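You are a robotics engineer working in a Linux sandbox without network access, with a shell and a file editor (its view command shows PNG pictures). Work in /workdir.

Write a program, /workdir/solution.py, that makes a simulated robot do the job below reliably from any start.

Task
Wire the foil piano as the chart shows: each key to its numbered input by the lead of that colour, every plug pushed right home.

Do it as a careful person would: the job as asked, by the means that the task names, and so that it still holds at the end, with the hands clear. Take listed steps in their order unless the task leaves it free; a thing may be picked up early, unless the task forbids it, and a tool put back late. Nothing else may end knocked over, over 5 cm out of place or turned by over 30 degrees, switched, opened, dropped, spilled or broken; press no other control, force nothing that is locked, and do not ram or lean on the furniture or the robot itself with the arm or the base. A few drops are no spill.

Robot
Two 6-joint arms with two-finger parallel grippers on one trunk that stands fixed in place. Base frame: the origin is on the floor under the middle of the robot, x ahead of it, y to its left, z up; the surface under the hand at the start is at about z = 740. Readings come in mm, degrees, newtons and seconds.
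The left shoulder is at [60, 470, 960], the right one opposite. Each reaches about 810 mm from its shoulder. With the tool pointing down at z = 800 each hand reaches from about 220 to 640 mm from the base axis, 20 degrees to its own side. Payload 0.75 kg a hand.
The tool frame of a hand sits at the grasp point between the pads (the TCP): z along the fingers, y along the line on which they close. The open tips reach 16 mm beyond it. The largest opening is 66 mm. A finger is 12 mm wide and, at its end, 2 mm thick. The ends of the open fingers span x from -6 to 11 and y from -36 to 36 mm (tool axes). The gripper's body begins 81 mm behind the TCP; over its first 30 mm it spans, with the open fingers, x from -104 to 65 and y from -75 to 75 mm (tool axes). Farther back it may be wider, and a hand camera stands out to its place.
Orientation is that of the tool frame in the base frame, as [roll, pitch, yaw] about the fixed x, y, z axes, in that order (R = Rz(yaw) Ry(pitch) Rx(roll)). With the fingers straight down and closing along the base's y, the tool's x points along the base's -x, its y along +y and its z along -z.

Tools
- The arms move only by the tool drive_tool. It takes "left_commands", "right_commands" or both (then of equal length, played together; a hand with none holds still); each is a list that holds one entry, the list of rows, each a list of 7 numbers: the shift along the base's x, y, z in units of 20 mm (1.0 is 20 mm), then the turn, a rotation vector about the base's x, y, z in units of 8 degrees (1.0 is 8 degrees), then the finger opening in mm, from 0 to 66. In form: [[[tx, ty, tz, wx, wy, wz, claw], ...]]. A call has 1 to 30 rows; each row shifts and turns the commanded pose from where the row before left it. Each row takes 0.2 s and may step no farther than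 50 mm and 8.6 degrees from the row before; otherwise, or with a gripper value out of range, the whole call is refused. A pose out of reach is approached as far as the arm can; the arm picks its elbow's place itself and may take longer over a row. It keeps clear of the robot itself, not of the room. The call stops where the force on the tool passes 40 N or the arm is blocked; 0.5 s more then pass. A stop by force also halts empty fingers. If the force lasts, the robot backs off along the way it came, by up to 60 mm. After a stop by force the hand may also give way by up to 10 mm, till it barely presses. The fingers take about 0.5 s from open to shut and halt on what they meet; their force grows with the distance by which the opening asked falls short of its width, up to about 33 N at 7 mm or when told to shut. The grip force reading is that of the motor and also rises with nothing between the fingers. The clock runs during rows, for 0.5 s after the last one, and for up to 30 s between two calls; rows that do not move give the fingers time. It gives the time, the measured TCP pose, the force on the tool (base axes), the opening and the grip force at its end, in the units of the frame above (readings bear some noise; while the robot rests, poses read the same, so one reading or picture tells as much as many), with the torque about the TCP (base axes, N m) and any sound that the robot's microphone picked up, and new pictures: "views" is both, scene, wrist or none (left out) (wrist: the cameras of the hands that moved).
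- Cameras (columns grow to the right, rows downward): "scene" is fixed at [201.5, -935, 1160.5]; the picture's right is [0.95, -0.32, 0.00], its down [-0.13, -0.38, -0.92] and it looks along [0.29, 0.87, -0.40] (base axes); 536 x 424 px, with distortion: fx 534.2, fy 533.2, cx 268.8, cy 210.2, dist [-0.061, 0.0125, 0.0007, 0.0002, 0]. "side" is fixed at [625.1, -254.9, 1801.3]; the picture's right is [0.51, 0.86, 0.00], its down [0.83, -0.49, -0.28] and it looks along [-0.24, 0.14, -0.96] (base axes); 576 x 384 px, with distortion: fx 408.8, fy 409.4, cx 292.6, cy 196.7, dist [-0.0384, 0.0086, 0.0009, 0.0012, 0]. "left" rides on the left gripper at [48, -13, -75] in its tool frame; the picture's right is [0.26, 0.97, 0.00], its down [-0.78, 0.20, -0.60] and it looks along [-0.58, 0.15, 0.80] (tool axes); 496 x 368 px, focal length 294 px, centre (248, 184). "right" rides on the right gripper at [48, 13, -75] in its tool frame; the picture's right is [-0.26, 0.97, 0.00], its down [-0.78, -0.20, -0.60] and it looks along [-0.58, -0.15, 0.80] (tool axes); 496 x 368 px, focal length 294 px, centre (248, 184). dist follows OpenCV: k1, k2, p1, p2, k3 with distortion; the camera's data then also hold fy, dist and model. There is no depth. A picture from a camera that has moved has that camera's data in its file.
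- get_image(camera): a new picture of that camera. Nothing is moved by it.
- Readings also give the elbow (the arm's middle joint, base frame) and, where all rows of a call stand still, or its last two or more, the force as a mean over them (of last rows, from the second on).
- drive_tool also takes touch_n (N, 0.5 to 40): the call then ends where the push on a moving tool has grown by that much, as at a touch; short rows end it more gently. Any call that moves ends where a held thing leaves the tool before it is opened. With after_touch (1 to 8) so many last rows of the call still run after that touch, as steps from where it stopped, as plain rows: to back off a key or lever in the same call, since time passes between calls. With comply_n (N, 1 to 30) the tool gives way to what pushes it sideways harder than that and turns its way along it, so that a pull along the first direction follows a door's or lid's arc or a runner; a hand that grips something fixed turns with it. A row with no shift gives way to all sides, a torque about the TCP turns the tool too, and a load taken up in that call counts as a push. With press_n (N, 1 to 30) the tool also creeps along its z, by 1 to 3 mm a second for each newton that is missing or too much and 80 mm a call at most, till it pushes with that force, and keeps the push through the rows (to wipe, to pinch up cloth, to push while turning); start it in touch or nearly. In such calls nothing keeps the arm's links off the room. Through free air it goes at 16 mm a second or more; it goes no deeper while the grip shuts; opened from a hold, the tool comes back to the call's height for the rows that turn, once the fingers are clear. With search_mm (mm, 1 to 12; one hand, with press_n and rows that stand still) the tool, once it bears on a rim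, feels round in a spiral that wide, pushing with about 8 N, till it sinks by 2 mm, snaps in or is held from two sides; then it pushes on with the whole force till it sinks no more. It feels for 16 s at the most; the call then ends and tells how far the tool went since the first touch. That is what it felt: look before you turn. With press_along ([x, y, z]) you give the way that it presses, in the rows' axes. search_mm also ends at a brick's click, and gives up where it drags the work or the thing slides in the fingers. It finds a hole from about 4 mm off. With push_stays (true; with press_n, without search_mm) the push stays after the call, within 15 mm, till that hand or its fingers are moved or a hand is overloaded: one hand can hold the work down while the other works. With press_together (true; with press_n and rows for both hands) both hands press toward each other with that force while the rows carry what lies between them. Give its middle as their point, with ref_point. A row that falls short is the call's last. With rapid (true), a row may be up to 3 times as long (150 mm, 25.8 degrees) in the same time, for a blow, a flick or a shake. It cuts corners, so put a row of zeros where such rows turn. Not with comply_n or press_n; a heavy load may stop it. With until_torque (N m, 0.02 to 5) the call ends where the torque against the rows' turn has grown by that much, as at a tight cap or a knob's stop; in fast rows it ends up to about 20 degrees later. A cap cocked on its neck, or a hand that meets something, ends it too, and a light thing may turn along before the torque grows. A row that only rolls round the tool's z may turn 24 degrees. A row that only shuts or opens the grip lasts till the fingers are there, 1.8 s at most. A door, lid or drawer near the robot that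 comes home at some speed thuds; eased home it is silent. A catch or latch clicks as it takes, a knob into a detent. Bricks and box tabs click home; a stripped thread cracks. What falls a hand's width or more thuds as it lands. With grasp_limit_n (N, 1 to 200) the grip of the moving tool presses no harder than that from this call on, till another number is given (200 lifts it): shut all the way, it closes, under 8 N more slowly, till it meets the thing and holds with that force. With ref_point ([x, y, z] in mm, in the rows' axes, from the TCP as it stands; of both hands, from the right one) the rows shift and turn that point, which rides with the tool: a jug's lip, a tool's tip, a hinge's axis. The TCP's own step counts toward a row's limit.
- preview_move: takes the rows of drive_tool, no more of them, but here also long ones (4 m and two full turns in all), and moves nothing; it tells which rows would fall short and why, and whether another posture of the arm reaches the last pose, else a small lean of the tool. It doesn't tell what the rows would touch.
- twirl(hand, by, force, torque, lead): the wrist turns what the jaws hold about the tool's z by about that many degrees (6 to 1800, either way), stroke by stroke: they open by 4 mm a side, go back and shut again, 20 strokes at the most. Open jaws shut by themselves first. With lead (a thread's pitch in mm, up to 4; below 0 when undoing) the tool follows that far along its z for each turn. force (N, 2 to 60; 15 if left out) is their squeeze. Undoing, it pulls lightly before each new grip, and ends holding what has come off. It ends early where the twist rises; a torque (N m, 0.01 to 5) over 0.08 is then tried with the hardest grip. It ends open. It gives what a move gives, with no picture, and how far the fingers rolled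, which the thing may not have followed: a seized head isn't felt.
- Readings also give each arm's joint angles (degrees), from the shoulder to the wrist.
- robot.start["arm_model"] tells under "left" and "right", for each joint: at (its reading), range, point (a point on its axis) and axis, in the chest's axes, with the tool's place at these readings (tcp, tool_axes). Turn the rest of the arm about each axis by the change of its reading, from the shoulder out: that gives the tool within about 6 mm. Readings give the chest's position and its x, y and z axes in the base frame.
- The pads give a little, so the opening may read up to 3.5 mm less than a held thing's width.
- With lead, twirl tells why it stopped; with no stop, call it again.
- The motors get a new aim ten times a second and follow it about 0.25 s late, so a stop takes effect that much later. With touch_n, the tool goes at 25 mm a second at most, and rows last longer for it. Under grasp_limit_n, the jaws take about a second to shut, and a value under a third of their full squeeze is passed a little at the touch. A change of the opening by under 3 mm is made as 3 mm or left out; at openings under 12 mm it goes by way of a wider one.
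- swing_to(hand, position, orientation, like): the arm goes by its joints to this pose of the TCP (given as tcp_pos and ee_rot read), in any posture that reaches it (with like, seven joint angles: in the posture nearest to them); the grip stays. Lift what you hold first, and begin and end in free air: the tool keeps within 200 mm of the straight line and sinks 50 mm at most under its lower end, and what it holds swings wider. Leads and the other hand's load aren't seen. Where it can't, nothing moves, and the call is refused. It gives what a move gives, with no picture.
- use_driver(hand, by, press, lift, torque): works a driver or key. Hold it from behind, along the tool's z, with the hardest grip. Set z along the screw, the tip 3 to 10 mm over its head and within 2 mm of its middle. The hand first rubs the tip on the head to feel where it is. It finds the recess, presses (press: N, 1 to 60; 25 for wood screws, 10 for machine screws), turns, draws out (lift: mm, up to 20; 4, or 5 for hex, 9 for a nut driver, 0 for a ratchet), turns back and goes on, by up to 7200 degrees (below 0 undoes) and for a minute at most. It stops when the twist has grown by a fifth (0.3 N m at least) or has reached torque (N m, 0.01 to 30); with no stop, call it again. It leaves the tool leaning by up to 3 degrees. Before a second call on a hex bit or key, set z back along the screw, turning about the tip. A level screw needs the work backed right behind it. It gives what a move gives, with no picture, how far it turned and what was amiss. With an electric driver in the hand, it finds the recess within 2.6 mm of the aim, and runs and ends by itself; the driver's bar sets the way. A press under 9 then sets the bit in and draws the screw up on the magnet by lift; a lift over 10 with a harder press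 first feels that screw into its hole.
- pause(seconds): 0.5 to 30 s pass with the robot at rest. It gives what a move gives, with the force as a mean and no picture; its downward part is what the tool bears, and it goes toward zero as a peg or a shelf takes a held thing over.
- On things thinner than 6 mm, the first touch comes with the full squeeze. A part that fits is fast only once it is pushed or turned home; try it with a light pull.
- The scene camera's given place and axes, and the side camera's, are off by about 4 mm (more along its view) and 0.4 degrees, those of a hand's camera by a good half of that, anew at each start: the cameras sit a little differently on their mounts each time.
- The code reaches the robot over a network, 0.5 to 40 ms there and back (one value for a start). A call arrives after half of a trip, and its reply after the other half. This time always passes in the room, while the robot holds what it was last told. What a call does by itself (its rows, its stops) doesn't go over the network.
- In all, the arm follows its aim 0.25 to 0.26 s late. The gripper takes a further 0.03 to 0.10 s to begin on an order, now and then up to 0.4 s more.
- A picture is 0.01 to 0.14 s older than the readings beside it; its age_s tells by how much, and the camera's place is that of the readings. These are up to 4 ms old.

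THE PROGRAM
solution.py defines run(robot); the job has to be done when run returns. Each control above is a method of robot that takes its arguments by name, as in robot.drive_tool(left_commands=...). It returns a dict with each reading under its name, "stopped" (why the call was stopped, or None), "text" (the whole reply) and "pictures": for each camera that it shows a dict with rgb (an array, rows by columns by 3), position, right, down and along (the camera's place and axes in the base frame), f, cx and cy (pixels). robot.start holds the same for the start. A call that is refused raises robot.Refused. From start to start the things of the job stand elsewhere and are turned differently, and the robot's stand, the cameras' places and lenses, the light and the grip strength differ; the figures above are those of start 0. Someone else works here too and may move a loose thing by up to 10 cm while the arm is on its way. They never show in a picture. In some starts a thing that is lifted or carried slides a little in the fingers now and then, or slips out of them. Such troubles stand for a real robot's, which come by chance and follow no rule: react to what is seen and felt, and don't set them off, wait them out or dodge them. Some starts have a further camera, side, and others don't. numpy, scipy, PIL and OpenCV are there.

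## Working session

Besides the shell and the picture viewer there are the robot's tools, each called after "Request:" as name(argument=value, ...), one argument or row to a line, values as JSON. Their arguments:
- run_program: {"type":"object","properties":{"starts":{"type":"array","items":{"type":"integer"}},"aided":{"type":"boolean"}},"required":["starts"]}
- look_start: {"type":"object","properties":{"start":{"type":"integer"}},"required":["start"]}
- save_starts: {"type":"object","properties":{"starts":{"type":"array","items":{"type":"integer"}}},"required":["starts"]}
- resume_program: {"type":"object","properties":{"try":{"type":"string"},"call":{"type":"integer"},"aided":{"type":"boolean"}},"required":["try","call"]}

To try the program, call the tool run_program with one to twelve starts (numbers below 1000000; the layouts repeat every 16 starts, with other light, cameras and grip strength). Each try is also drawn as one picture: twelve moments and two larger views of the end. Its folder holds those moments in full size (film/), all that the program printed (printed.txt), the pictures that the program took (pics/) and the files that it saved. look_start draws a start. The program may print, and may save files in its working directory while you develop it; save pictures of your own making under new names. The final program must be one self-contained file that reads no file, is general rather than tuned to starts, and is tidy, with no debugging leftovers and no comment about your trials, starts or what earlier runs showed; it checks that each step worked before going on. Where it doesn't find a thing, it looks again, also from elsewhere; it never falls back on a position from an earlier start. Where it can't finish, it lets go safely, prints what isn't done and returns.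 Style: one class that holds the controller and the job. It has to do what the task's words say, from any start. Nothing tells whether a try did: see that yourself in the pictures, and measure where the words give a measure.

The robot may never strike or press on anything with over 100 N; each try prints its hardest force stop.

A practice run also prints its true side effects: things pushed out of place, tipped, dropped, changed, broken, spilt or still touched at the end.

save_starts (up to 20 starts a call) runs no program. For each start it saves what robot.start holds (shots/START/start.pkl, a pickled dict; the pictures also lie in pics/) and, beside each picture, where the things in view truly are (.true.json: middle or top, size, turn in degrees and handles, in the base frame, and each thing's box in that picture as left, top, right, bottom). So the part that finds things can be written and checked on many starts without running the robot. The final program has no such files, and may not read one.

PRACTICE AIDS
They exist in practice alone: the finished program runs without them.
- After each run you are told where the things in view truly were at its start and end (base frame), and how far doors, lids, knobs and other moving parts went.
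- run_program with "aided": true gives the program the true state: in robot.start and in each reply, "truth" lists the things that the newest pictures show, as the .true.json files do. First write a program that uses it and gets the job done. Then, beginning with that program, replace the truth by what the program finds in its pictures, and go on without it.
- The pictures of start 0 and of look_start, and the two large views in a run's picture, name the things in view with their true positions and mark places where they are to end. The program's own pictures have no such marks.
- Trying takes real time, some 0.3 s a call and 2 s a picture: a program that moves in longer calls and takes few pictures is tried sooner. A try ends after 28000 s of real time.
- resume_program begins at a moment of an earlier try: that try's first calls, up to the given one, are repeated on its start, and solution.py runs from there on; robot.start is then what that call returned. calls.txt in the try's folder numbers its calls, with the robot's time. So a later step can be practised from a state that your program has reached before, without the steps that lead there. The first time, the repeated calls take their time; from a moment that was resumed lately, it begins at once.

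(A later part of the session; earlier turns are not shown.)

```bash
cd /workdir && cat src/p3_plug.py src/p4_fetch.py
```

```text
    # ---------------------------------------------------------------- the chart

    def chart_in(self, view):
        """The chart's lines as {colour: (key, input)}, or None if the picture doesn't show all."""
        heights, lefts = np.arange(770.0, 1010, 1.5), np.arange(330.0, -330, -1.5)
        plane = np.stack(np.meshgrid(240.0, lefts, heights, indexing="ij"), -1)[0]
        pixels = self.project(view, self.to_room(plane.transpose(1, 0, 2)))
        chroma = self.chroma(view) * self.clear(view)
        chroma = self.sample(np.dstack([chroma.real, chroma.imag]), pixels) @ [1, 1j]
        tracks = np.full((len(heights), len(COLOURS)), np.nan)
        for index, (hue, _) in enumerate(COLOURS.values()):
            mask = np.uint8((abs(chroma) > 0.27) & (abs(wrap(np.angle(chroma, True) - hue)) < 22))
            mask -= cv2.morphologyEx(mask, cv2.MORPH_OPEN, np.ones((1, 15)))
            _, labels, stats, _ = cv2.connectedComponentsWithStats(mask)
            mask &= (stats[:, cv2.CC_STAT_HEIGHT] > 15)[labels]
            for row, line in enumerate(mask):
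                columns = np.flatnonzero(line)
                if len(columns) and np.ptp(columns) < 15:
                    tracks[row, index] = columns.mean()
        gaps = np.diff(np.sort(tracks, axis=1), axis=1)
        even = np.flatnonzero((gaps.min(1) > 20) & (gaps.min(1) > 0.55 * gaps.max(1)))
        if len(even) < 6 or even[-2] - even[1] < 1.3 * gaps[even].mean():
            return None
        keys, inputs = (np.argsort(np.argsort(tracks[row])) for row in even[[1, -2]])
        return {colour: (int(k), 5 + int(i)) for colour, k, i in zip(COLOURS, keys, inputs)}

    def read_chart(self):
        """Looks at the chart from place after place until two pictures agree."""
        readings = []
        for distance, hand, y in itertools.product((480, 400, 560), ("left", "right"),
                                                   (0, 50, -50, 110, -110)):
            view = self.look(hand, self.to_room([250, y, 860]), distance,
                             yaw=self.board[2], tilt=12, lead=52)
            wiring = view and self.chart_in(view)
            if wiring and wiring in readings:
                return wiring
            readings.append(wiring)
        return None

    # ---------------------------------------------------------------- the plugs

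    def shot(self, view, eye, colour, clear):
        """What fitting a plug needs of a picture: its tint, its brightness and its usable part."""
        layers = [self.tint(view, colour), cv2.GaussianBlur(view.gray, (0, 0), 0.5), clear]
        return SimpleNamespace(view=view, eye=eye, layers=np.dstack(layers))

    def edges(self, shot, middle, pin):
        """Pixels, outward normals and weights of a plug's EDGES; middle and pin may be stacks."""
        ahead = ((shot.eye[0] - middle) * pin).sum(-1, keepdims=True)
        toward = shot.eye[0] - middle - ahead * pin
        frame = np.stack([pin, np.cross(pin, unit(toward)), unit(toward)], -2)
        along, radius, across, face, inner, _, weight = EDGES.T
        sight = (ahead - along) * face / norm(toward)[..., None]
        depth = np.where(face == 0, radius ** 2 / norm(toward)[..., None],
                         np.sqrt(radius ** 2 - across ** 2) * np.where(sight > 9 * inner, -1, 1))
        local = np.stack(np.broadcast_arrays(along, across, depth), -1)
        tangent = np.where(face[:, None] == 0, [1.0, 0, 0], np.cross([1.0, 0, 0], local))
        outward = np.stack([face, np.sign(across) * (face == 0), 0 * face], -1)
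        pixels, onward, outward = (
            self.project(shot.view, middle[..., None, :] + (local + 0.1 * more) @ frame, shot.eye)
            for more in (0, tangent, outward))
        normals = unit(onward - pixels)[..., ::-1] * [1, -1]
        normals *= np.sign(((outward - pixels) * normals).sum(-1, keepdims=True))
        return pixels, normals, weight * np.clip(np.where(inner, 4 * sight - 0.3, 1), 0, 1)

    def contrast(self, shot, pixels, normals, steps):
        """How steeply the picture changes across each edge at these steps along its normal."""
        inside, outside = (
            self.sample(shot.layers, pixels[..., None, :] + (steps + side)[:, None]
                        * normals[..., None, :]) for side in (-0.9, 0.9))
        level = np.maximum(inside, outside).max(-2, keepdims=True) + 12
        tint, gray, _ = np.moveaxis((inside - outside) / level, -1, 0)
        return np.where(EDGES[:, 5:6], tint, abs(gray)), inside[..., len(steps) // 2, 2] > 0.9

    def fit_plug(self, shot, shape, start, spread, reaches):
        """Fits a plug to the edges in a shot; returns the unknowns and the fit's quality.

        shape turns the unknowns, expected within spread of start, into middle and pin direction.
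        The quality is the share of edges found, less if the pin's end shows the cone's colour.
        """
        x = np.array(start, float)
        for reach in reaches:
            pixels, normals, weights = self.edges(shot, *shape(x))
            steps = np.arange(-reach, reach + 0.1, 0.2)
            fall, shown = self.contrast(shot, pixels, normals, steps)
            best = (fall * np.exp(-(steps / reach) ** 2 / 2)).argmax(1)
            found = pixels + steps[best, None] * normals
            trust = np.clip(fall[np.arange(len(best)), best] / 0.12 - 0.4, 0, 1) * shown

            def offsets(x):
                return ((self.edges(shot, *shape(x))[0] - found) * normals).sum(1)

            def misfit(x):
                off = offsets(x) / (0.2 + reach / 5)
                return np.r_[np.sqrt(weights) * trust * off / np.sqrt(1 + (off / 2) ** 2),
                             (x - start) / spread]

            x = least_squares(misfit, x, x_scale=spread, max_nfev=8).x
        outline = weights * EDGES[:, 5]
        hit = (abs(offsets(x)) < 1.1) & (trust > 0.4)
        quality = outline @ hit / max(outline @ shown, 0.6 * outline.sum())
        middle, pin = shape(x)
        axis = middle + np.linspace([-23, -8, 19], [-18, 8, 26], 6)[..., None] * pin
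        cone, body, metal = self.sample(
            shot.layers[..., 0], self.project(shot.view, axis, shot.eye)).mean(0)
        return x, quality * np.clip(0.8 + 0.8 * (cone - metal) / (body + 1), 0, 1)

    def ground(self, point):
        """Height of the table or the piano under a point."""
        x, y, _ = self.to_board(point)
        if abs(y) < 127 and (-45 < x < 0 or 44 < x < 132):
            return SOCKETS[0 if x < 0 else 5, 2]
        return BOARD_Z if max(abs(x), abs(y)) < BOARD_HALF else TABLE_Z

    def table_shot(self, view, colour):
        """A shot for fit_plug with the plugs that are already in their sockets blanked out."""
        clear = self.clear(view)
        for socket, owner in self.filled.items():
            if owner == colour:
                foot = self.to_room(SOCKETS[socket])
                ends = np.int32(self.project(view, np.array([foot, foot + 38 * UP])))
                width = min(200, int(18 * view.focal / norm(foot + 20 * UP - view.eye[0])))
                cv2.line(clear, tuple(ends[0]), tuple(ends[1]), 0, width)
        return self.shot(view, view.eye, colour, clear)

    @staticmethod
    def lying_shape(x):
        return x[:3], turn(2, x[3]) @ turn(1, x[4])[:, 0]

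    def refine(self, shot, middle, yaw):
        """The lying plug that fits a shot best near this guess, either way round."""
        spread = np.array([6, 6, 4, 15, 8])
        x, quality = max((self.fit_plug(shot, self.lying_shape, np.r_[middle, way, 0], spread, reaches)
                          for way in (yaw, yaw + 180) for reaches in ((6, 3.5, 2), (3, 2, 2))),
                         key=lambda fit: fit[1])
        middle, pin = self.lying_shape(x)
        return SimpleNamespace(middle=middle, pin=pin, quality=quality)

    def gap(self, view, socket):
        """How far the plug stands out of a filled socket, or None if the picture doesn't tell."""
        shot = self.shot(view, view.eye, self.filled[socket], self.clear(view))
        foot = self.to_room(SOCKETS[socket])

        def shape(x):
            pin = turn(0, x[3]) @ turn(1, x[4]) @ -UP
            return foot + x[:3] - BODY_HALF * pin, pin

        x, quality = max((self.fit_plug(shot, shape, [0, 0, gap, 0, 0], np.array([0.5, 0.5, 4, 2, 2]),
                                        (4, 2.5, 1.5)) for gap in (0, 4, 8)), key=lambda fit: fit[1])
        self.last = x, quality
        return x[2] if quality > 0.7 else None

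    def plugs_in(self, view, colour):
        """The loose plugs of a colour in a picture, clearest first."""
        shot, cell = self.table_shot(view, colour), 1.25
        level = TABLE_Z + PLUG_RADIUS + 4
        middle = self.on_level(view, view.centre * [1, 0.65], level)
        half = min(260.0, 0.9 * (view.eye[0][2] - level) + 40)
        limit = {"yellow": 0.62, "green": 0.62}.get(colour, 0.5)
        mask = np.clip((self.likeness(view, colour) - limit) / 0.2 + 0.5, 0, 1) * shot.layers[..., 2]
        image, points = self.from_above(view, mask, middle, half, cell)
        if cv2.blur(image, (7, 7)).max() < 0.5:
            return []
        steps = np.arange(-24, 25) * cell
        grid = np.stack(np.meshgrid(steps, steps, indexing="ij"), -1)
        yaws, scores = range(0, 360, 15), []
        for yaw in yaws:
            along, across = np.moveaxis(grid @ turn(2, yaw)[:2, :2], -1, 0)
            across = abs(across)
            zones = ((1.0, (abs(along) < 13) & (across < 5.5)),
                     (0.2, (abs(along + 21) < 6) & (across < 2.5)),
                     (-0.7, (abs(along + 4) < 20) & (abs(across - 11) < 2.5)),
                     (-0.5, (abs(along - 22) < 4) & (across < 7)))
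            kernel = sum(weight * zone / zone.sum() for weight, zone in zones)
            scores.append(cv2.filter2D(image, -1, kernel))
        score, plugs = np.max(scores, axis=0), []
        peaks = np.argwhere((score > 0.5) & (score == cv2.dilate(score, np.ones((15, 15)))))
        for i, j in sorted(peaks, key=lambda at: -score[tuple(at)])[:4]:
            pixel = self.project(view, points[i, j])
            for z in (SOCKETS[5, 2], SOCKETS[0, 2], BOARD_Z, TABLE_Z):
                guess = self.on_level(view, pixel, z + PLUG_RADIUS)
                if self.ground(guess) >= z:
                    break
            x, y, _ = self.to_board(guess)
            if x > 200 or abs(y) > 600:
                continue
            plug = self.refine(shot, guess, yaws[np.argmax([layer[i, j] for layer in scores])])
            body = np.array([plug.middle + along * plug.pin + across * np.cross(plug.pin, UP)
                             for along in range(-10, 11, 2) for across in (-3, 0, 3)])
            filled, shown = (self.sample(layer, self.project(view, body)).sum()
                             for layer in (mask, shot.layers[..., 2]))
            plug.quality *= min(1, filled / (0.9 * shown + 0.1))
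            if plug.quality > 0.6 and all(norm(plug.middle - p.middle) > 10 for p in plugs):
                plugs.append(plug)
        return sorted(plugs, key=lambda plug: -plug.quality)

    # ---------------------------------------------------------------- fetching a plug

    def look_down(self, point, distance, yaw=None, tilt=-12):
        """A picture of a place on the table by the nearer hand that can take one."""
        for hand in sorted(SIDE, key=lambda hand: norm(point - self.shoulder[hand])):
            view = self.look(hand, point, distance, yaw=yaw, tilt=tilt, lead=17)
            if view:
                return view
        return None

    def survey(self):
        """Notes where the leads lie on either side of the piano, and which run under its edge."""
        for y, x in ((240, -110), (240, 20), (400, 20), (400, -100),
                     (-240, -110), (-240, 20), (-360, 20), (-360, -100)):
            view = self.look_down(self.to_room([x, y, TABLE_Z]), 280)
            edge = self.to_room([[along, np.sign(y) * (BOARD_HALF + 6), TABLE_Z + 3]
                                 for along in np.arange(-BOARD_HALF, BOARD_HALF, 2)])
            for colour in COLOURS if view else ():
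                cord = self.sample(self.likeness(view, colour), self.project(view, edge)) > 0.6
                if cord.any():
                    self.caught[colour] = edge[cord].mean(0)
                for plug in self.plugs_in(view, colour):
                    known = self.lying.get(colour)
                    if known is None or plug.quality > known.quality:
                        self.lying[colour] = plug

    def anchor(self, colour):
        """Where the first plug of a lead is plugged in, or None."""
        return next((self.to_room(SOCKETS[socket]) for socket, owner in self.filled.items()
                     if owner == colour), None)

    def loose_plugs(self, colour):
        """Yields the loose plugs of a colour, searching outward from where one was last seen."""
        spots = [self.to_room([x, y, TABLE_Z]) for x in (-130, -10, 100)
                 for y in (0, 190, -190, 350, -350, 510, -510)]
        last = self.lying[colour].middle if colour in self.lying else spots[0]
        spots.sort(key=lambda spot: norm(spot - last))
        anchor, rounds = self.anchor(colour), ((260, None), (200, 50), (200, -50))
        if anchor is not None:
            spots, rounds = [spot for spot in spots if norm(spot - anchor) < 280], rounds[:1]
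        for distance, yaw in rounds:
            for spot in [last] + spots:
                view = self.look_down(spot, distance, yaw=yaw)
                yield from self.plugs_in(view, colour) if view else ()

    def grasp_pose(self, hand, middle, pin):
        """The pose that takes a lying plug across, with its pin on the camera's side."""
        options = []
        for askew, tilt in itertools.product((0, -5, 5, -10, 10), (0, -8, 8, 16, 24)):
            axes = facing(bearing(-pin) + askew, tilt)
            options.append(((askew / 3) ** 2 + (tilt / 4) ** 2,
                            middle - 3.5 * pin - axes @ PADS, axes))
        return self.easiest(hand, options)

    def examine(self, hand, colour, plug):
        """Brings the fingers over a plug and measures it from there; None if it isn't there."""
        self.park(OTHER[hand])
        self.grip[hand] = 66.0
        for _ in range(3):
            pose = self.grasp_pose(hand, plug.middle, plug.pin)
            if pose is None:
                return plug
            place = pose[0] + UP * max(45, self.top_near(pose[0]) + 30 - pose[0][2])
            self.travel(hand, place, pose[1], None if norm(place - self.pose(hand)[0]) > 60 else 0)
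            seen = self.plugs_in(self.snap(hand), colour)
            if not seen:
                return None
            before, plug = plug, min(seen, key=lambda other: norm(other.middle - plug.middle))
            if norm(plug.middle - before.middle) < 12 and plug.pin @ before.pin > 0.95:
                break
        self.lying[colour] = plug
        return plug

    def lower(self, hand, place, axes, force):
        """Goes down gently to a pose; returns how far above it a touch has ended the way."""
        for _ in range(4):
            before = self.pose(hand)[0]
            stopped = self.follow(hand, [(place, axes)], 4, touch_n=force)
            now = self.pose(hand)[0]
            if not stopped or norm(now - before) < 2.5 or now[2] - place[2] < 4:
                break
        return now[2] - place[2]

    def pick(self, hand, plug):
        """Takes the plug from above and lifts it; returns the lean it should have in the grip."""
        place, axes = self.grasp_pose(hand, plug.middle, plug.pin)
        raised = plug.middle[2] - self.ground(plug.middle) - PLUG_RADIUS
        sink = raised + 1.5 if raised < 5 else 1.5
        self.grip[hand] = 23.0
        self.follow(hand, [(place + 24 * UP, axes)], 15)
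        self.settle(hand, place + 16 * UP, axes, 1.0)
        short = self.lower(hand, place - sink * UP, axes, 5)
        self.say('   lowered by', short, 'raised', raised)
        if short < 6 + max(sink, 1.5):
            self.set_grip(hand, 0, grasp_limit_n=200)
        self.follow(hand, [(place + 50 * UP, axes)], 10)
        return bearing((plug.pin @ axes)[::-2])

    def holding(self, hand):
        return self.grip[hand] == 0 and 8 < self.reading[hand + "_opening"] < 17

    def held_plug(self, hand, colour, expected):
        """The plug in the fingers, in the tool's frame; lean is its angle to their direction."""
        if not self.holding(hand):
            return None
        view = self.snap(hand)
        shot = self.shot(view, self.eye_on_tool(hand), colour,
                         np.ones(view.rgb.shape[:2], np.float32))
        ray = unit(PADS - shot.eye[0])
        upward = unit(np.cross([0, 1, 0], ray))
        frame = np.array([upward, np.cross(ray, upward), ray])

        def shape(x):
            """Unknowns: shift up and across the picture and into it, roll and pitch of the pin."""
            pin = turn(2, x[..., 3]) @ turn(1, x[..., 4]) @ UP @ frame
            return PADS + x[..., :3] @ frame, pin

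        def scores(guesses, weights=1.0):
            middle, pin = shape(guesses)
            pixels, normals, weight = self.edges(shot, middle, pin)
            fall = self.contrast(shot, pixels, normals, np.zeros(1))[0][..., 0]
            off_pads = norm(np.cross(middle - PADS, pin))
            return (((np.tanh(fall / 0.25) - 0.2) * weight * weights).sum(1)
                    - (pin[:, 1] / 0.06) ** 2 - 2 * np.log1p((off_pads / 2) ** 2))

        def best_of(guesses, weights=1.0):
            parts = np.array_split(guesses, len(guesses) // 300 + 1)
            return guesses[np.argmax(np.concatenate([scores(part, weights) for part in parts]))]

        def grid(centre, *steps):
            return centre + np.array(list(itertools.product(
                *(np.arange(-count, count + 1) * step for count, step in steps))))

        flanks = best_of(grid([0, 0, 0, 0, 90], (1, 5), (8, 0.3), (0, 0), (14, 0.8), (2, 24)),
                         EDGES[:, 3] == 0)
        plugs = []
        for pitch in range(20, 160, 14):
            guesses = grid([-3, flanks[1], 0, flanks[3], pitch],
                           (30, 0.5), (0, 0), (1, 3), (0, 0), (1, 5))
            guesses[:, 1] += (guesses[:, 0] - flanks[0]) * np.tan(np.radians(flanks[3]))
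            guess = best_of(grid(best_of(guesses), (1, 0.25), (1, 0.2), (2, 1), (1, 0.6), (1, 2)))
            x, quality = self.fit_plug(shot, shape, guess, np.array([1, 1, 1, 2, 5]), (1.6, 1.2))
            middle, pin = shape(x - [0, 0, HIDDEN_WIDTH_ERROR, 0, 0])
            lean = bearing(pin[::-2])
            plugs.append(SimpleNamespace(
                middle=middle, pin=pin, lean=lean, tip=middle + PIN_TIP * pin, view=view,
                quality=quality, score=scores(x[None])[0] - np.log1p(((lean - expected) / 15) ** 2)))
        plug = max(plugs, key=lambda plug: plug.score)
        return plug if plug.quality > 0.4 else None

    def draw_out(self, hand, point):
        """Draws the held lead up and away from where its cord is caught under the board."""
        inward = self.board[2] - 90 * np.sign(self.to_board(point)[1])
        pose = self.easiest(hand, [
            ((askew / 20) ** 2 + (slant / 45 - 1) ** 2 * 9 + (tilt / 15 + 2) ** 2,
             point + 250 * turn(2, inward + askew) @ turn(1, -slant) @ UP, facing(inward + askew, tilt))
            for askew in range(-60, 61, 15) for slant in (45, 30, 15) for tilt in (-30, -15, 0)])
        if pose:
            place, axes = pose
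            self.follow(hand, [(point + 0.65 * (place - point), axes)])
            self.follow(hand, [(place, axes)], 10)

    def hoist(self, hand, point):
        """Holds the plug so high that the rest of its lead hangs free over a point."""
        yaw = bearing(-self.pose(hand)[1][:, 0])
        options = []
        for more, tilt, height in itertools.product(range(-180, 180, 30), (0, 15, 30), (380, 350, 320)):
            place = np.r_[point[:2], TABLE_Z + height] - turn(2, yaw + more) @ [35, 0, 0]
            options.append(((more / 90) ** 2 + tilt / 30 + (380 - height) / 15,
                            place, facing(yaw + more, tilt)))
        pose = self.easiest(hand, options)
        self.say('   hoist', None if pose is None else self.to_board(pose[0]))
        if pose:
            self.travel(hand, *pose, 900)

    def lay_out(self, hand, colour, side):
        """Leaves the held lead's other plug beside the piano, where the cord won't fling it."""
        spot = self.to_room([-65, side * (BOARD_HALF + 75), TABLE_Z])
        self.hoist(hand, spot)
        self.lying[colour] = SimpleNamespace(middle=spot, pin=UP)

    def resting_pose(self, hand, taker, colour, socket):
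        """A free place beside the piano, within the cord's reach, where taker can pick up again."""
        anchor = self.anchor(colour)
        others = [plug.middle - back * plug.pin for other, plug in self.lying.items()
                  if other not in self.filled.values() for back in (0, 60, 120)]
        options = []
        for x, y, yaw in itertools.product(range(-130, 31, 40), (180, 205, 230, -180, -205, -230),
                                           range(0, 360, 30)):
            middle = self.to_room([x, y, TABLE_Z + PLUG_RADIUS])
            pin = turn(2, self.board[2] + yaw)[:, 0]
            axes = facing(bearing(-pin), 0)
            place = middle - 2 * pin - axes @ PADS
            if anchor is None or norm(middle - anchor) < 250:
                cost = (wrap(yaw - 180) / 60) ** 2 + (abs(y - SOCKETS[socket, 1]) + abs(x + 80)) / 60
                cost += sum(max(0, 80 - norm(middle - other)) for other in others) / 20
                options.append((cost + 2 * self.strain(taker, place, axes), place, axes))
        return self.easiest(hand, options)

    def let_go(self, hand, opening=24):
        """Opens the fingers and draws them back."""
        self.set_grip(hand, opening, grasp_limit_n=200)
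        place, axes = self.pose(hand)
        back = place - 25 * axes[:, 2] + 10 * UP
        self.follow(hand, [(back, axes), (back + 40 * UP, axes)], 12)

    def lay_down(self, hand, taker, colour, socket):
        """Puts the held plug down for taker to pick up, or else where it is."""
        place, axes = (self.resting_pose(hand, taker, colour, socket)
                       or (self.pose(hand)[0] * [1, 1, 0] + TABLE_Z * UP, facing(0, 0)))
        self.say('lay down', hand, self.to_board(place))
        self.travel(hand, np.r_[place[:2], 830], axes, 860)
        self.lower(hand, place + UP, axes, 4)
        self.let_go(hand)
        self.lying[colour] = SimpleNamespace(middle=place, pin=axes[:, 0])
```

```bash
cd /workdir && cat src/p5_insert.py src/dev.py
```

```text
    # ---------------------------------------------------------------- swivel

    def swivel_pose(self, spot, length, slant, tilt, gap=0.0):
        """The pose that has the pin's tip at the piano's front edge, slant off the vertical."""
        y, askew = spot
        yaw = self.board[2] + 180 + askew
        pads = self.to_room([-BOARD_HALF - gap, y, TABLE_Z + 9]) + length * (
            turn(2, yaw) @ turn(1, slant) @ UP)
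        axes = facing(yaw, tilt)
        return pads - axes @ PADS, axes

    def swivel_spot(self, hand, socket):
        """The handiest (place along the front edge, yaw against it), or None if there is none."""
        def cost(spot):
            return abs(spot[0] - SOCKETS[socket, 1]) / 100 + (spot[1] / 10) ** 2 + sum(
                self.strain(hand, *self.swivel_pose(spot, 29, slant, tilt))
                for slant, tilt in ((52, 38), (-8, 30)))
        spot = min(itertools.product(range(-120, 121, 20), (0, -10, 10, -20, 20)), key=cost)
        return spot if cost(spot) < np.inf else None

    def swivel(self, hand, colour, held, spot, lean):
        """Pushes the pin against the front edge in a light grip until the plug has that lean."""
        length = (held.tip - PADS) @ held.pin
        start, end = np.array([min(held.lean, 92) - 38, 38, 3]), np.array([lean - 30, 30, 1])
        place, axes = self.swivel_pose(spot, length, *start)
        away = turn(2, self.board[2]) @ [-1, 0, 0]
        if not self.travel(hand, place + 5 * away + 25 * UP, axes, 830):
            return None
        self.settle(hand, place + 4 * away + 16 * UP, axes, 1.5)
        if self.lower(hand, place + 4 * away, axes, 5) < 4:
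            self.n = getattr(self, 'n', int(self.board[0])) + 1; self.say('   limit', (3, 5, 7)[self.n % 3], 'aim', lean)
            self.set_grip(hand, 0, grasp_limit_n=(3, 5, 7)[self.n % 3])
            self.follow(hand, [self.swivel_pose(spot, length, *stage)
                               for stage in np.linspace(start, end, 7)], 2.5)
            self.say('   swivel end', self.to_board(self.pose(hand)[0]) - self.to_board(self.swivel_pose(spot, length, *end)[0]))
            self.set_grip(hand, 0, grasp_limit_n=200)
        place, axes = self.pose(hand)
        self.follow(hand, [(place + 6 * away + 4 * UP, axes), (place + 8 * away + 50 * UP, axes)])
        return self.held_plug(hand, colour, lean)

    # ---------------------------------------------------------------- pushing home

    def plug_pose(self, socket, tip, pin, yaw, above=0.0):
        """The pose that holds a plug upright with its tip that far above a socket."""
        lean, skew = bearing(pin[[2, 0]]), np.degrees(np.arcsin(pin[1]))
        axes = turn(2, yaw) @ turn(1, 180) @ turn(0, skew) @ turn(1, -lean)
        return self.to_room(SOCKETS[socket]) + above * UP - axes @ tip, axes

    def plug_yaw(self, hand, socket, tip, pin):
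        """The handiest yaw for pushing the plug in, or None if the hand doesn't reach."""
        def cost(yaw):
            return (wrap(yaw - self.board[2]) / 60) ** 2 + sum(
                self.strain(hand, *self.plug_pose(socket, tip, pin, yaw, above))
                for above in (-14, 45))
        yaw = min(range(-180, 180, 10), key=cost)
        return yaw if cost(yaw) < np.inf else None

    def lean_for(self, hand, socket):
        """A lean of the plug with which this hand can serve a socket, or None."""
        if self.swivel_spot(hand, socket) is None:
            return None
        for lean in (30, 33, 36):
            pins = turn(1, lean + np.array([-6, 3])) @ UP
            if all(self.plug_yaw(hand, socket, PADS + 30 * pin, pin) is not None for pin in pins):
                return lean
        return None

    def fit_to_push(self, hand, held, socket):
        """Whether a plug sits in the fingers so that they can push it in."""
        if held is None:
            return False
        room = BODY_HALF - max((FINGER_OUTLINE[1:3] - held.middle) @ held.pin)
        return (15 < held.lean < 44 and -3 < room < 12
                and self.plug_yaw(hand, socket, held.tip, held.pin) is not None)

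    def depth(self, hand, held, socket):
        """How far the pin's tip is below the top of a socket."""
        place, axes = self.pose(hand)
        return SOCKETS[socket, 2] - (place + axes @ held.tip)[2]

    def engaged(self, hand, held, socket):
        """Whether a plug is held upright with its pin in the socket."""
        if held is None:
            return False
        place, axes = self.pose(hand)
        off = self.to_room(SOCKETS[socket]) - place - axes @ held.tip
        self.say('   engaged?', off, held.lean, held.quality)
        return norm(off[:2]) < 7 and 3.5 < off[2] < 17 and (axes @ held.pin)[2] < -0.97

    def enter(self, hand, colour, held, socket, yaw):
        """Lowers the pin into the socket as far as it goes freely, feeling for the hole if need be."""
        place, axes = self.plug_pose(socket, held.tip, held.pin, yaw)
        self.follow(hand, [(place + 11 * UP, axes)])
        self.settle(hand, place + 7 * UP, axes, 0.7)
        self.follow(hand, [(place + 3 * UP, axes)], 3)
        self.friction = self.force
        self.lower(hand, place - 14 * UP, axes, 4)
        self.state('lowered', hand, held, socket, axes)
        if self.depth(hand, held, socket) < 4:
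            self.send(hand, np.zeros((10, 6)), press_n=5, search_mm=5, press_along=[0, 0, -1])
            self.play[hand] = np.zeros(6)
            self.state('searched', hand, held, socket, axes)

    def relax(self, hand, held):
        for _ in range(2):
            self.bear(hand, held.tip, self.pose(hand)[1], 0.2 * self.force)

    def push(self, hand, held, socket, yaw):
        """Presses and rocks the plug until it snaps home or slips in the fingers."""
        upright = self.plug_pose(socket, held.tip, held.pin, yaw)[1]
        for force, forward, sideways in PUSHES:
            rock = turn(2, yaw) @ turn(1, forward) @ turn(0, sideways) @ turn(2, -yaw)
            self.bear(hand, held.tip, rock @ upright, self.friction + force * UP)
            self.state('push%d,%d,%d' % (force, forward, sideways), hand, held, socket, upright)
            if "snap" in self.heard or self.depth(hand, held, socket) > 17:
                break

    def regrip(self, hand, colour, socket, yaw, gap):
        """Takes a new hold of a plug that stands out of its socket by gap."""
        pin = turn(1, 30) @ UP
        place, axes = self.plug_pose(socket, PADS + 30 * pin, pin, yaw, gap + BODY_HALF - PIN_TIP)
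        if self.holding(hand):
            self.set_grip(hand, 22)
        else:
            self.park(OTHER[hand])
            self.grip[hand] = 22.0
            self.travel(hand, place - 35 * axes[:, 2], axes, 890, 1.5)
        self.follow(hand, [(place, axes)], 8)
        self.settle(hand, place, axes, 1.0)
        self.set_grip(hand, 0)
        held = self.held_plug(hand, colour, 30)
        self.probe('regripped', hand, colour, held, socket)
        return held

    def seat(self, hand, colour, held, socket, yaw):
        """Pushes a plug home whose pin should be in the socket, if need be with a new hold."""
        for again in (False, True):
            if "snap" in self.heard:
                break
            seen = self.held_plug(hand, colour, held.lean)
            self.probe('at', hand, colour, held, socket)
            if not self.engaged(hand, seen, socket):
                break
            if again:
                self.relax(hand, held)
                held = self.regrip(hand, colour, socket, yaw, 5)
                if not self.engaged(hand, held, socket):
                    return False
            self.push(hand, held, socket, yaw)
        self.relax(hand, held)
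        return "snap" in self.heard

    def insert(self, hand, colour, held, socket):
        """Carries the plug over a socket and pushes it home; returns whether it went in."""
        yaw = self.plug_yaw(hand, socket, held.tip, held.pin)
        place, axes = self.plug_pose(socket, held.tip, held.pin, yaw, 18)
        if not self.travel(hand, place, axes, 875):
            return False
        held = self.held_plug(hand, colour, held.lean)
        self.probe('hover', hand, colour, held, socket)
        if not self.fit_to_push(hand, held, socket):
            return False
        if not self.track(held.view):
            self.say('   no rings')
            self.follow(hand, [(place + turn(2, yaw) @ [-25, 0, 15], axes)])
            if not self.locate(self.snap(hand)):
                return False
        self.heard.discard("snap")
        self.enter(hand, colour, held, socket, yaw)
        if not self.seat(hand, colour, held, socket, yaw):
            place, axes = self.pose(hand)
            self.follow(hand, [(place + 35 * UP, axes)], 5)
            return False
        self.let_go(hand)
        self.filled[socket] = colour
        view = self.snap(hand); self.seated(colour, socket)
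        return True

    def unplug(self, socket):
        """Pulls a lead's first plug out again and lifts the lead clear; returns the hand or None."""
        colour, pin = self.filled[socket], turn(1, 30) @ UP
        for hand in sorted(SIDE, key=lambda hand: SIDE[hand] * self.to_room(SOCKETS[socket])[1]):
            yaw = self.plug_yaw(hand, socket, PADS + 30 * pin, pin)
            if yaw is None or self.lean_for(hand, socket) is None:
                continue
            held = self.regrip(hand, colour, socket, yaw, 0)
            for force in (6, 10, 13, 16, 19) if held else ():
                self.bear(hand, held.tip, self.pose(hand)[1], -force * UP)
                self.state('pull%d' % force, hand, held, socket, self.pose(hand)[1])
                if self.depth(hand, held, socket) < 6:
                    del self.filled[socket]
                    self.hoist(hand, self.to_room(SOCKETS[socket]))
                    return hand
            self.let_go(hand)
        return None

    # ---------------------------------------------------------------- the job

    def fetch(self, colour, socket):
        """Picks up a plug of a colour, if possible with a hand that can serve the socket.

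        Returns the hand and the lean that the plug should have in it, or None if none is found.
        """
        unable = {hand: self.lean_for(hand, socket) is None for hand in SIDE}
        for plug in self.loose_plugs(colour):
            self.say('   found', self.to_board(plug.middle), wrap(bearing(plug.pin) - self.board[2]), np.degrees(np.arcsin(plug.pin[2])), plug.quality)
            for hand in sorted(SIDE, key=lambda hand: (
                    unable[hand], norm(plug.middle - self.shoulder[hand]))):
                if plug and self.grasp_pose(hand, plug.middle, plug.pin):
                    plug = self.examine(hand, colour, plug)
                    if plug and self.grasp_pose(hand, plug.middle, plug.pin):
                        self.probe('examined', hand, colour, plug, None)
                        return hand, self.pick(hand, plug)
        return None

    def serve(self, hand, colour, socket, expected):
        """Swivels the held plug as far as needed and plugs it in; returns whether that worked."""
        for _ in range(3):
            pose = self.vantage(hand, self.to_room([10, 0.7 * SOCKETS[socket, 1], 785]), 240,
                                yaw=self.board[2], tilt=8, lead=15)
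            if pose:
                self.travel(hand, *pose)
            held = self.held_plug(hand, colour, expected)
            self.probe('picked', hand, colour, held, socket)
            if held is None or self.reading[hand + "_opening"] > 12.5:
                return False
            self.lost = not self.locate(held.view)
            lean = self.lean_for(hand, socket)
            if self.lost or lean is None:
                self.say('   lost', self.lost, lean)
                return False
            for _ in range(2):
                if held and lean + 5 < held.lean < 108 and not self.fit_to_push(hand, held, socket):
                    held = self.swivel(hand, colour, held, self.swivel_spot(hand, socket), lean)
                    self.probe('swivelled', hand, colour, held, socket)
            if not self.fit_to_push(hand, held, socket):
                return False
            if self.insert(hand, colour, held, socket):
                return True
            expected = held.lean
        return False

    def connect(self, colour, socket, holder=None):
        """Gets a plug of a colour into a socket; returns whether that worked."""
        fresh = self.anchor(colour) is None
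        for _ in range(6):
            fetched = (holder, 30) if holder else self.fetch(colour, socket)
            if fetched is None:
                return False
            (hand, lean), holder = fetched, None
            if not self.holding(hand):
                self.say('   missed', self.grip[hand], self.reading[hand + '_opening'])
                continue
            if colour in self.caught:
                self.draw_out(hand, self.caught.pop(colour))
                self.say('   drawn out')
            if fresh:
                y = self.to_board(self.pose(hand)[0])[1]
                self.lay_out(hand, colour, np.sign(y) if abs(y) > BOARD_HALF else -SIDE[hand])
                fresh = False
            if self.lean_for(hand, socket) and self.serve(hand, colour, socket, lean):
                return True
            if self.holding(hand):
                self.lay_down(hand, hand if self.lean_for(hand, socket) else OTHER[hand], colour, socket)
            if self.lost:
                self.lost = not self.find_piano(hand)
        return False

    def wire(self, colour, key, socket):
        """Plugs in both ends of a lead, and starts anew if the second plug can't be had."""
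        holder = None
        for last in (False, True):
            self.say('---', colour, SOCKET_NAMES[key])
            if key not in self.filled and not self.connect(colour, key, holder):
                return
            self.say('---', colour, SOCKET_NAMES[socket])
            if socket in self.filled or self.connect(colour, socket) or last:
                return
            holder = self.unplug(key)

    def inspect(self):
        gaps = {socket: [] for socket in self.filled}
        for x, y in ((10, 60), (10, -60), (70, 60), (70, -60), (40, 0)):
            view = self.look_down(self.to_room([x, y, 800]), 200, tilt=18)
            if view and self.track(view):
                for socket in self.filled:
                    gap = self.gap(view, socket)
                    gaps[socket] += [] if gap is None else [round(float(gap), 1)]
        self.say('gaps', gaps)

    def work(self):
        if not (self.find_piano("right") or self.find_piano("left")):
            print("Not done: the piano wasn't found.")
            return
        for hand in ("right", "left"):
            self.calibrate_hand(hand)
        self.learn_labels()
        wiring = self.read_chart()
        self.say('chart', wiring)
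        self.survey()
        order = sorted(wiring, key=lambda colour: abs(self.to_board(self.lying[colour].middle)[1])
                       if colour in self.lying else np.inf)
        self.mark()
        for colour in order:
            self.wire(colour, *wiring[colour])
        self.inspect()
        for hand in SIDE:
            self.park(hand)


import pickle, time, traceback
np.set_printoptions(precision=1, suppress=True, linewidth=200)
CAP=1750
class Stop(Exception): pass
class Dev(PianoWirer):
    def __init__(s, robot):
        super().__init__(robot); s.log=[]; s.truth=robot.start.get('truth'); s.calls=0; s.lines=[]; s.piano=None; s.raw=[]
        class W:
            Refused=robot.Refused
            def __getattr__(w,k): return getattr(robot,k)
            def get_image(w,**kw):
                r=robot.get_image(**kw); s.calls+=1; s.truth=r.get('truth')
                for t in s.truth or []:
                    if 'piano' in t['name']: s.piano=t
                return r
            def drive_tool(w,**kw):
                if s.reading['clock']>CAP: raise Stop()
                r=robot.drive_tool(**kw); s.calls+=1
                h_='left' if 'left_commands' in kw else 'right'
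                s.raw.append((s.calls,h_,kw,{k[len(h_)+1:]:v for k,v in r.items() if k.startswith(h_+'_')},r['stopped'],getattr(s,'tag',None)))
                h=[l for l in r['text'].split('\n') if 'heard' in l or 'went since' in l]
                if (r['stopped'] and 'touch_n' not in kw) or h: s.say('   drive',str(r['stopped'])[:110],h)
                return r
        s.robot=W()
    def say(s,*a):
        s.lines.append('%d/%d t%d '%(s.calls,len(s.log)-1,s.reading['clock'])+' '.join('%.1f'%x if isinstance(x,float) else str(x) for x in a))
    def snap(s,hand):
        v=super().snap(hand); v.truth=s.truth; v.n=len(s.log); v.call=s.calls; v.filled=dict(s.filled); v.grip=s.grip[hand]; v.board=None if s.board is None else np.array(s.board); s.log.append(v); return v
    def mark(s): s.say('mark', s.board, s.error)
    def true_plug(s,colour,near):
        if not (s.truth and s.piano): return None
        c=np.r_[s.piano['centre'][:2],0]; B=turn(2,s.piano['yaw']+90)
        T=[((np.array(t['centre'])-c)@B,t) for t in s.truth if t['name']==colour+' plug']
        return min(T,key=lambda a:norm(a[0]-near)) if T else None
    def seated(s,colour,socket):
        t=s.true_plug(colour,SOCKETS[socket])
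        s.say('SEATED',colour,SOCKET_NAMES[socket],*((t[0]-SOCKETS[socket],'tilt',t[1]['tilt'],'piano',s.piano['centre'][:2],s.piano['yaw']+90,'mine',s.board) if t else ()))
    def state(s,tag,hand,held,socket,want):
        place,axes=s.pose(hand); Y=turn(2,bearing(-want[:,0]))
        s.say('     ',tag,'tip',(place+axes@held.tip-s.to_room(SOCKETS[socket]))@Y,'rot',Rotation.from_matrix(axes@want.T).as_rotvec(True)@Y,'F',np.array(s.reading[hand+'_wrist_force'])@Y,'op',s.reading[hand+'_opening'])
    def probe(s,tag,hand,colour,plug,socket):
        if plug is None: return s.say(tag,hand,'NONE',s.reading[hand+'_opening'])
        place,axes=s.pose(hand)
        if hasattr(plug,'lean'):
            m,p=place+axes@plug.middle,axes@plug.pin; txt='lean %.1f mid %s op %.1f'%(plug.lean,plug.middle,s.reading[hand+'_opening'])
            if tag=='hover': txt+=' yaw %.0f'%wrap(bearing(-axes[:,0])-s.board[2])
        else: m,p=plug.middle,plug.pin; txt='at %s yaw %.0f slope %.0f'%(s.to_board(m),wrap(bearing(p)-s.board[2]),np.degrees(np.arcsin(p[2])))
        me=s.to_board(m+2*p); t=s.true_plug(colour,me)
        if t:
            txt+=' | err %s tilt %.0f true %s'%(me-t[0],np.degrees(np.arccos(-p[2])),t[1]['tilt'])
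            if tag in('at','stuck'): txt='true-sock %s'%(t[0]-SOCKETS[socket])+txt[txt.index(' |'):]
        if tag=='picked' and s.piano: txt+=' piano %s %s'%(s.piano['centre'][:2],s.piano['yaw']+90)
        s.say(tag,hand[0],'q %.2f'%plug.quality,txt)
    def peek(s,hand,colour,held,socket):
        if s.robot.start.get('truth'): s.snap(hand); s.probe('at',hand,colour,held,socket)
    def save(s):
        st={k:getattr(s,k) for k in ('error','board','mount','shoulder','filled','white','former_boards','labels')}
        L=[dict(vars(v)) for v in s.log]
        for v in L: v['rgb']=v['gray']=None
        pickle.dump((st,L),open('log.pkl','wb')); pickle.dump(s.raw,open('raw.pkl','wb')); open('trace.txt','w').write('\n'.join(s.lines)+'\n')
def run(robot):
    s=globals().get('Exp',Dev)(robot); t0=time.process_time()
    try: s.work()
    except Stop: pass
    except Exception: s.say(traceback.format_exc()); print('EXC')
    finally:
        print('filled',len(s.filled),'heard',s.heard,'calls',s.calls,'pics',len(s.log),'cpu %.0f'%(time.process_time()-t0),'clock',s.reading['clock']); s.save()
```

```bash
cd /workdir && cat sm.py bl.sh tr.sh pv.py ld.py ed.py; python3 sm.py 018
```

```text
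import sys,re,glob
# one line per socket; details only where the attempt wasn't clean
run=sys.argv[1]; starts=sys.argv[2:] or sorted((d.split('start')[1] for d in glob.glob('runs/%s_start*'%run)),key=int)
for s in starts:
    L=open('runs/%s_start%s/trace.txt'%(run,s)).read().split('\n'); blocks=[]
    for l in L:
        if ' --- ' in l: blocks.append([l])
        elif blocks: blocks[-1].append(l)
    out=[]
    for b in blocks:
        t=[int(l.split()[1][1:]) for l in b if re.match(r'\d+/-?\d+ t\d',l)]
        c=lambda k:sum(k in l for l in b)
        name=b[0].split('--- ')[1]; name=name[0]+name[-1]
        fl=''.join(k*c(w) for k,w in (('m',' missed'),('L','lay down'),('s',' searched'),('R','regripped'),('?','piano moved?'),('n','no rings'),('D','drawn out'),('N','NONE'),('X','Traceback'),('P','heard: pop'),('U','pull6'),('O',' lost')))
        fl+='w'*max(0,c('swivelled')-c('picked'))+'h'*max(0,c(' hover')-1)
        n=len([l for l in b if re.search(r' push\d',l)])
        out.append('%s%s:%d/%d%s'%(name,'' if c('SEATED') else '!!',t[-1]-t[0],n,fl))
    print(s,' '.join(out))
#!/bin/sh
# ./bl.sh RUN START 'purple 4' [width] [drop pattern]
./tr.sh $1 $2 ${4:-125} | awk -v k="--- $3" 'index($0," --- "){on=index($0,k)>0} on' | grep -v "${5:-track\|eased\|swivel end}" | sed 's/ piano \[.*//; s/ op 1[01]\.[0-9]//'
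#!/bin/sh
# compact trace: ./tr.sh RUN START [width]
tail -n +3 runs/$1_start$2/trace.txt | sed 's/stopped in row [0-9]* (\(left\|right\) hand): //; s/, or is held from two sides; the commanded pose is now[ a-z]*//; s/the \(left\|right\) tool went since the first touch/went/; s/  */ /g; s/\[ /[/g' | cut -c1-${3:-160}
# pv.py out cols scale run:idx ...   montage of logged hand pictures
from ld import *
C={}; ims=[]
for a in sys.argv[4:]:
    r,s,i=a.split(':'); k='%s_start%s'%(r,s)
    if k not in C: C[k]=load(k)
    im=np.clip(C[k][1][int(i)].rgb[...,::-1]*1.3,0,255).astype(np.uint8); cv2.putText(im,a,(3,14),0,0.5,(0,255,255),1); ims.append(im)
mont(ims,sys.argv[1],int(sys.argv[2]),float(sys.argv[3]))
import pickle,numpy as np,glob,sys,importlib,types,cv2,json
sys.path.insert(0,'/workdir')
import solution as S
from types import SimpleNamespace as NS
from mont import mont
np.set_printoptions(precision=1,suppress=True,linewidth=200)
def load(run,mod=S):
    d=glob.glob('/workdir/runs/%s*'%run)[0] if not run.startswith('/') else run
    d=('/workdir/runs/'+run) if glob.glob('/workdir/runs/'+run) else d
    st,L=pickle.load(open(d+'/log.pkl','rb'))
    w=mod.PianoWirer.__new__(mod.PianoWirer); w.sightings=[]; w.lying={}; w.labels={}; w.say=lambda *a:None; w.__dict__.update(st)
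    V=[NS(**v) for v in L]
    fs=sorted((f for f in glob.glob(d+'/pics/*.png') if not f.split('/')[-1].startswith('000_') and ('left' in f or 'right' in f)),key=lambda f:int(f.split('/')[-1].split('_')[0]))
    for i,v in enumerate(V):
        v.eye=w.eye_in_room(v.hand,v.joints)
        if v.rgb is None: v.file=fs[i]; v.rgb=cv2.imread(fs[i])[...,::-1].copy()
        v.gray=cv2.cvtColor(v.rgb,cv2.COLOR_RGB2GRAY).astype(np.float32)
    return w,V
def over(w,v,eye,middle,pin,img=None,k=4,half=75,col=(0,255,0)):
    px,nr,wt=w.edges(NS(view=v,eye=eye),middle,pin); c=w.project(v,middle,eye).astype(int)
    im=np.clip(v.rgb[...,::-1]*1.6,0,255).astype(np.uint8) if img is None else cv2.cvtColor(np.uint8(img*255),cv2.COLOR_GRAY2BGR)
    M=np.array([[k,0,-k*(c[0]-half)],[0,k,-k*(c[1]-half)]],float)
    o=cv2.warpAffine(im,M,(2*half*k,2*half*k),flags=cv2.INTER_CUBIC)
    for p in px[wt>0]: cv2.circle(o,tuple(np.int32(np.round(M@[*p,1]))),1,col,-1)
    return o
def sub(path, old, new, count=1):
    s=open('/workdir/src/'+path).read()
    assert old in s, (path, old)
    open('/workdir/src/'+path,'w').write(s.replace(old,new,count))
def span(path, first, last, new):
    s=open('/workdir/src/'+path).read()
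    a=s.index(first); b=s.index(last,a) if last else len(s)
    open('/workdir/src/'+path,'w').write(s[:a]+new+s[b:])
160 yD:154/3LsD y1:152/4Ls pG:153/3ssh p4:106/7s rC:189/3Lsh r2:155/8L bF:112/5s b5:92/5 gE:140/3L g3:180/9Ls
161 pG:137/3sh p4:95/3s yD:97/3s y1:99/5sn bF:115/3s b5:102/5s rC:100/3sn r2:96/5s gE:97/2s g3:188/5ssnnh
162 yD!!:181/0mmmmLL? pG:109/3s p4:93/4s bF:99/6s b5:164/5Lsw rC:313/3mmmLLs? r2:134/5s gE:153/4Ls g3:128/4
163 pG:110/3sD p4:246/3LLsww yD:114/7D y1:84/3 bF:105/5s b5:103/4s rC:96/3s? r2:168/4Ls? gE:142/9sh g3:292/5LssOhh
164 yD:117/5s?D y1:151/5Ls pG:96/3s p4:94/3s rC!!:154/0mmmmLL bF:523/5LLsssssss???????hhhhhh b5:112/5s?nh gE!!:346/0LLLsss?????nhh
166 yD:105/3s y1:108/4s pG:97/3s p4:96/4s rC:112/3sn r2:99/3s bF:485/2LLssssssshhhhhh b5:151/4ssh gE:111/5sn g3:139/3
168 pG:283/4LLssh p4:112/3sw yD:128/5sw y1:198/5Lsww rC:100/4 r2:144/4Ls? bF:100/3s b5:99/7 gE:188/3LL? g3:141/4s?
169 pG:89/3 p4:96/3s yD:108/12 y1:85/7 rC:111/5sn r2!!:173/0mmmmmmRPU rC:41/5 r2:165/2LsN bF:105/5s b5:94/3s gE:167/3ssh g3!!:324/0mmmmLLshh
170 
172 yD:190/4LsD y1!!:209/0mmmmmLRPU yD:46/3s y1:546/12mLLLsssNNwhh bF:153/4sh b5:174/3Lsnw pG:90/3s p4!!:186/0mLsnh
173 pG:107/3s p4:96/3s bF:98/3s b5:85/4 yD:245/2LLLLs y1!!:291/0LLLLLLRPU yD:217/4Lsssshhh y1!!:108/0mmmmmm rC!!:198/0LLLLLL gE!!:131/0LLLL
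175 pG:101/2s p4!!:262/0mmmmmLRPU pG:48/2s p4:122/2ms yD:99/5 y1:109/6s bF:106/3s b5:95/6n rC:106/3s r2!!:435/0mLLLLLR????PUwww rC:49/3s r2!!:49/0
```

```bash
cd /workdir && cat t28.py; python3 t28.py 018; python3 t28.py 017; nproc; free -g
```

```text
import sys,re,glob,numpy as np
np.set_printoptions(precision=1,suppress=True,linewidth=200)
run=sys.argv[1]; R={}
for d in sorted(glob.glob('runs/%s_start*'%run)):
    L=open(d+'/trace.txt').read().split('\n'); rows=[]
    for k,l in enumerate(L):
        m=re.search(r'hover (.) q \S+ lean (\S+).*err \[(.*?)\] tilt (\S+) true (\S+)',l)
        if not m: continue
        nxt=L[k+1:k+5]; t=[re.search(r'track.*\] \[(.*?)\]',x) for x in nxt]; t=[x for x in t if x]
        lo=[re.search(r'lowered tip \[(.*?)\]',x) for x in nxt]; lo=[x for x in lo if x]
        if t and lo: rows.append([*(np.array(m[3].split(),float)+[2.2,0,0]-np.r_[np.array(t[0][1].split(),float)[:2],0]),*np.array(lo[0][1].split(),float)])
    if rows: r=np.array(rows); print(d[-3:],len(r),'err',np.median(r[:,:3],0),r[:,:3].std(0),'lowered',np.median(r[:,3:],0),r[:,3:5].std(0),'in',(r[:,5]<-4).sum())
160 12 err [ 0.1 -0.1 -0.9] [0.9 0.9 0.5] lowered [-0.5  0.1 -2.5] [1.2 0.8] in 4
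161 12 err [-0.8  0.9 -0.2] [0.9 0.9 0.4] lowered [ 0.1 -0.1 -1.2] [1.5 1.3] in 1
162 8 err [-0.7  1.2  0.9] [1.5 1.2 1. ] lowered [ 0.8  0.5 -0.3] [1.6 0.7] in 1
163 13 err [-0.3  0.1 -0.8] [2.1 1.4 0.8] lowered [-0.5 -0.1 -1.5] [2.  0.7] in 4
164 15 err [-2.7  5.7  0.6] [2.3 3.6 0.5] lowered [1.4 0.6 0.3] [1. 1.] in 0
166 17 err [-1.4  0.2  0.6] [1.5 0.7 0.7] lowered [ 0.2 -0.3 -0.3] [1.1 1. ] in 0
168 11 err [-1.4  0.   0.6] [1.6 2.1 1.5] lowered [-0.9  0.1 -1.9] [1.8 1.2] in 3
169 13 err [-0.5  0.6 -0.4] [1.2 1.  0.9] lowered [-0.3  0.  -2. ] [1.7 0.5] in 5
172 10 err [-2.1  0.1  0.4] [2.1 0.9 2.3] lowered [ 1.1  0.4 -1. ] [1.8 1.2] in 1
173 9 err [-1.5 -0.1  0.6] [1.1 0.7 0.5] lowered [-0.3  0.4  0.3] [1.1 0.8] in 1
175 9 err [-0.2  0.2  0.2] [1.1 1.4 0.8] lowered [-0.3  0.2 -0.9] [1.2 0.9] in 2
rt0 9 err [ 1.8  0.4 -0.7] [0.7 0.8 0.9] lowered [ 0.7  0.1 -4.3] [1.3 0.6] in 5
rt1 9 err [ 0.4 -0.1 -1. ] [0.8 0.4 0.7] lowered [ 1.1  0.1 -5.5] [0.9 1. ] in 6
t11 10 err [ 2.   0.1 -2.2] [0.8 0.3 0.8] lowered [ 0.7 -0.1 -5.4] [0.4 0.8] in 6
rt5 9 err [ 2.3  0.2 -2.6] [1.7 0.3 1.1] lowered [ 0.9  0.1 -5.9] [0.3 0.8] in 6
2
               total        used        free      shared  buff/cache   available
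Mem:               3           0           3           0           0           3
Swap:              0           0           0
```

```bash
cd /workdir && cat runs/018_start170/trace.txt | head -30; ls runs/018_start170 runs/018_start170/pics | head -80
```

```text
118/49 t240 chart None
136/57 t281 Traceback (most recent call last):
  File "solution.py", line 1427, in run
    try: s.work()
         ~~~~~~^^
  File "solution.py", line 1355, in work
    order = sorted(wiring, key=lambda colour: abs(self.to_board(self.lying[colour].middle)[1])
                   if colour in self.lying else np.inf)
TypeError: 'NoneType' object is not iterable

runs/018_start170:
calls.txt
film
film.png
log.pkl
pics
printed.txt
raw.pkl
solution.py
trace.txt

runs/018_start170/pics:
000_left.json
000_left.png
000_right.json
000_right.png
000_scene.json
000_scene.png
000_side.json
000_side.png
004_right.json
004_right.png
007_right.json
007_right.png
009_right.json
009_right.png
013_right.json
013_right.png
016_right.json
016_right.png
019_right.json
019_right.png
023_right.json
023_right.png
025_right.json
025_right.png
028_right.json
028_right.png
032_right.json
032_right.png
034_right.json
034_right.png
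040_left.json
040_left.png
042_left.json
042_left.png
045_left.json
045_left.png
047_left.json
047_left.png
051_left.json
051_left.png
053_left.json
053_left.png
056_left.json
056_left.png
060_left.json
060_left.png
062_left.json
062_left.png
065_left.json
065_left.png
067_left.json
067_left.png
069_left.json
069_left.png
072_left.json
072_left.png
074_left.json
074_left.png
080_right.json
080_right.png
082_right.json
082_right.png
084_right.json
084_right.png
087_right.json
087_right.png
089_right.json
089_right.png
```

```bash
cd /workdir && python3 pv.py /tmp/a.png 3 0.8 018:170:25 018:170:26 018:170:27 018:170:28 018:170:31 018:170:35 && cat mont.py
```

```text
import cv2, numpy as np, sys, glob
def mont(files,out,cols=4,s=1.0):
    ims=[cv2.imread(f) if isinstance(f,str) else f for f in files]
    ims=[cv2.resize(i,None,fx=s,fy=s,interpolation=cv2.INTER_CUBIC) for i in ims]
    h=max(i.shape[0] for i in ims); w=max(i.shape[1] for i in ims)
    rows=(len(ims)+cols-1)//cols
    M=np.zeros((rows*h,cols*w,3),np.uint8)
    for k,i in enumerate(ims):
        M[(k//cols)*h:(k//cols)*h+i.shape[0],(k%cols)*w:(k%cols)*w+i.shape[1]]=i
    cv2.imwrite(out,M)
if __name__=='__main__':
    mont(sys.argv[4:],sys.argv[1],int(sys.argv[2]),float(sys.argv[3]))
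```

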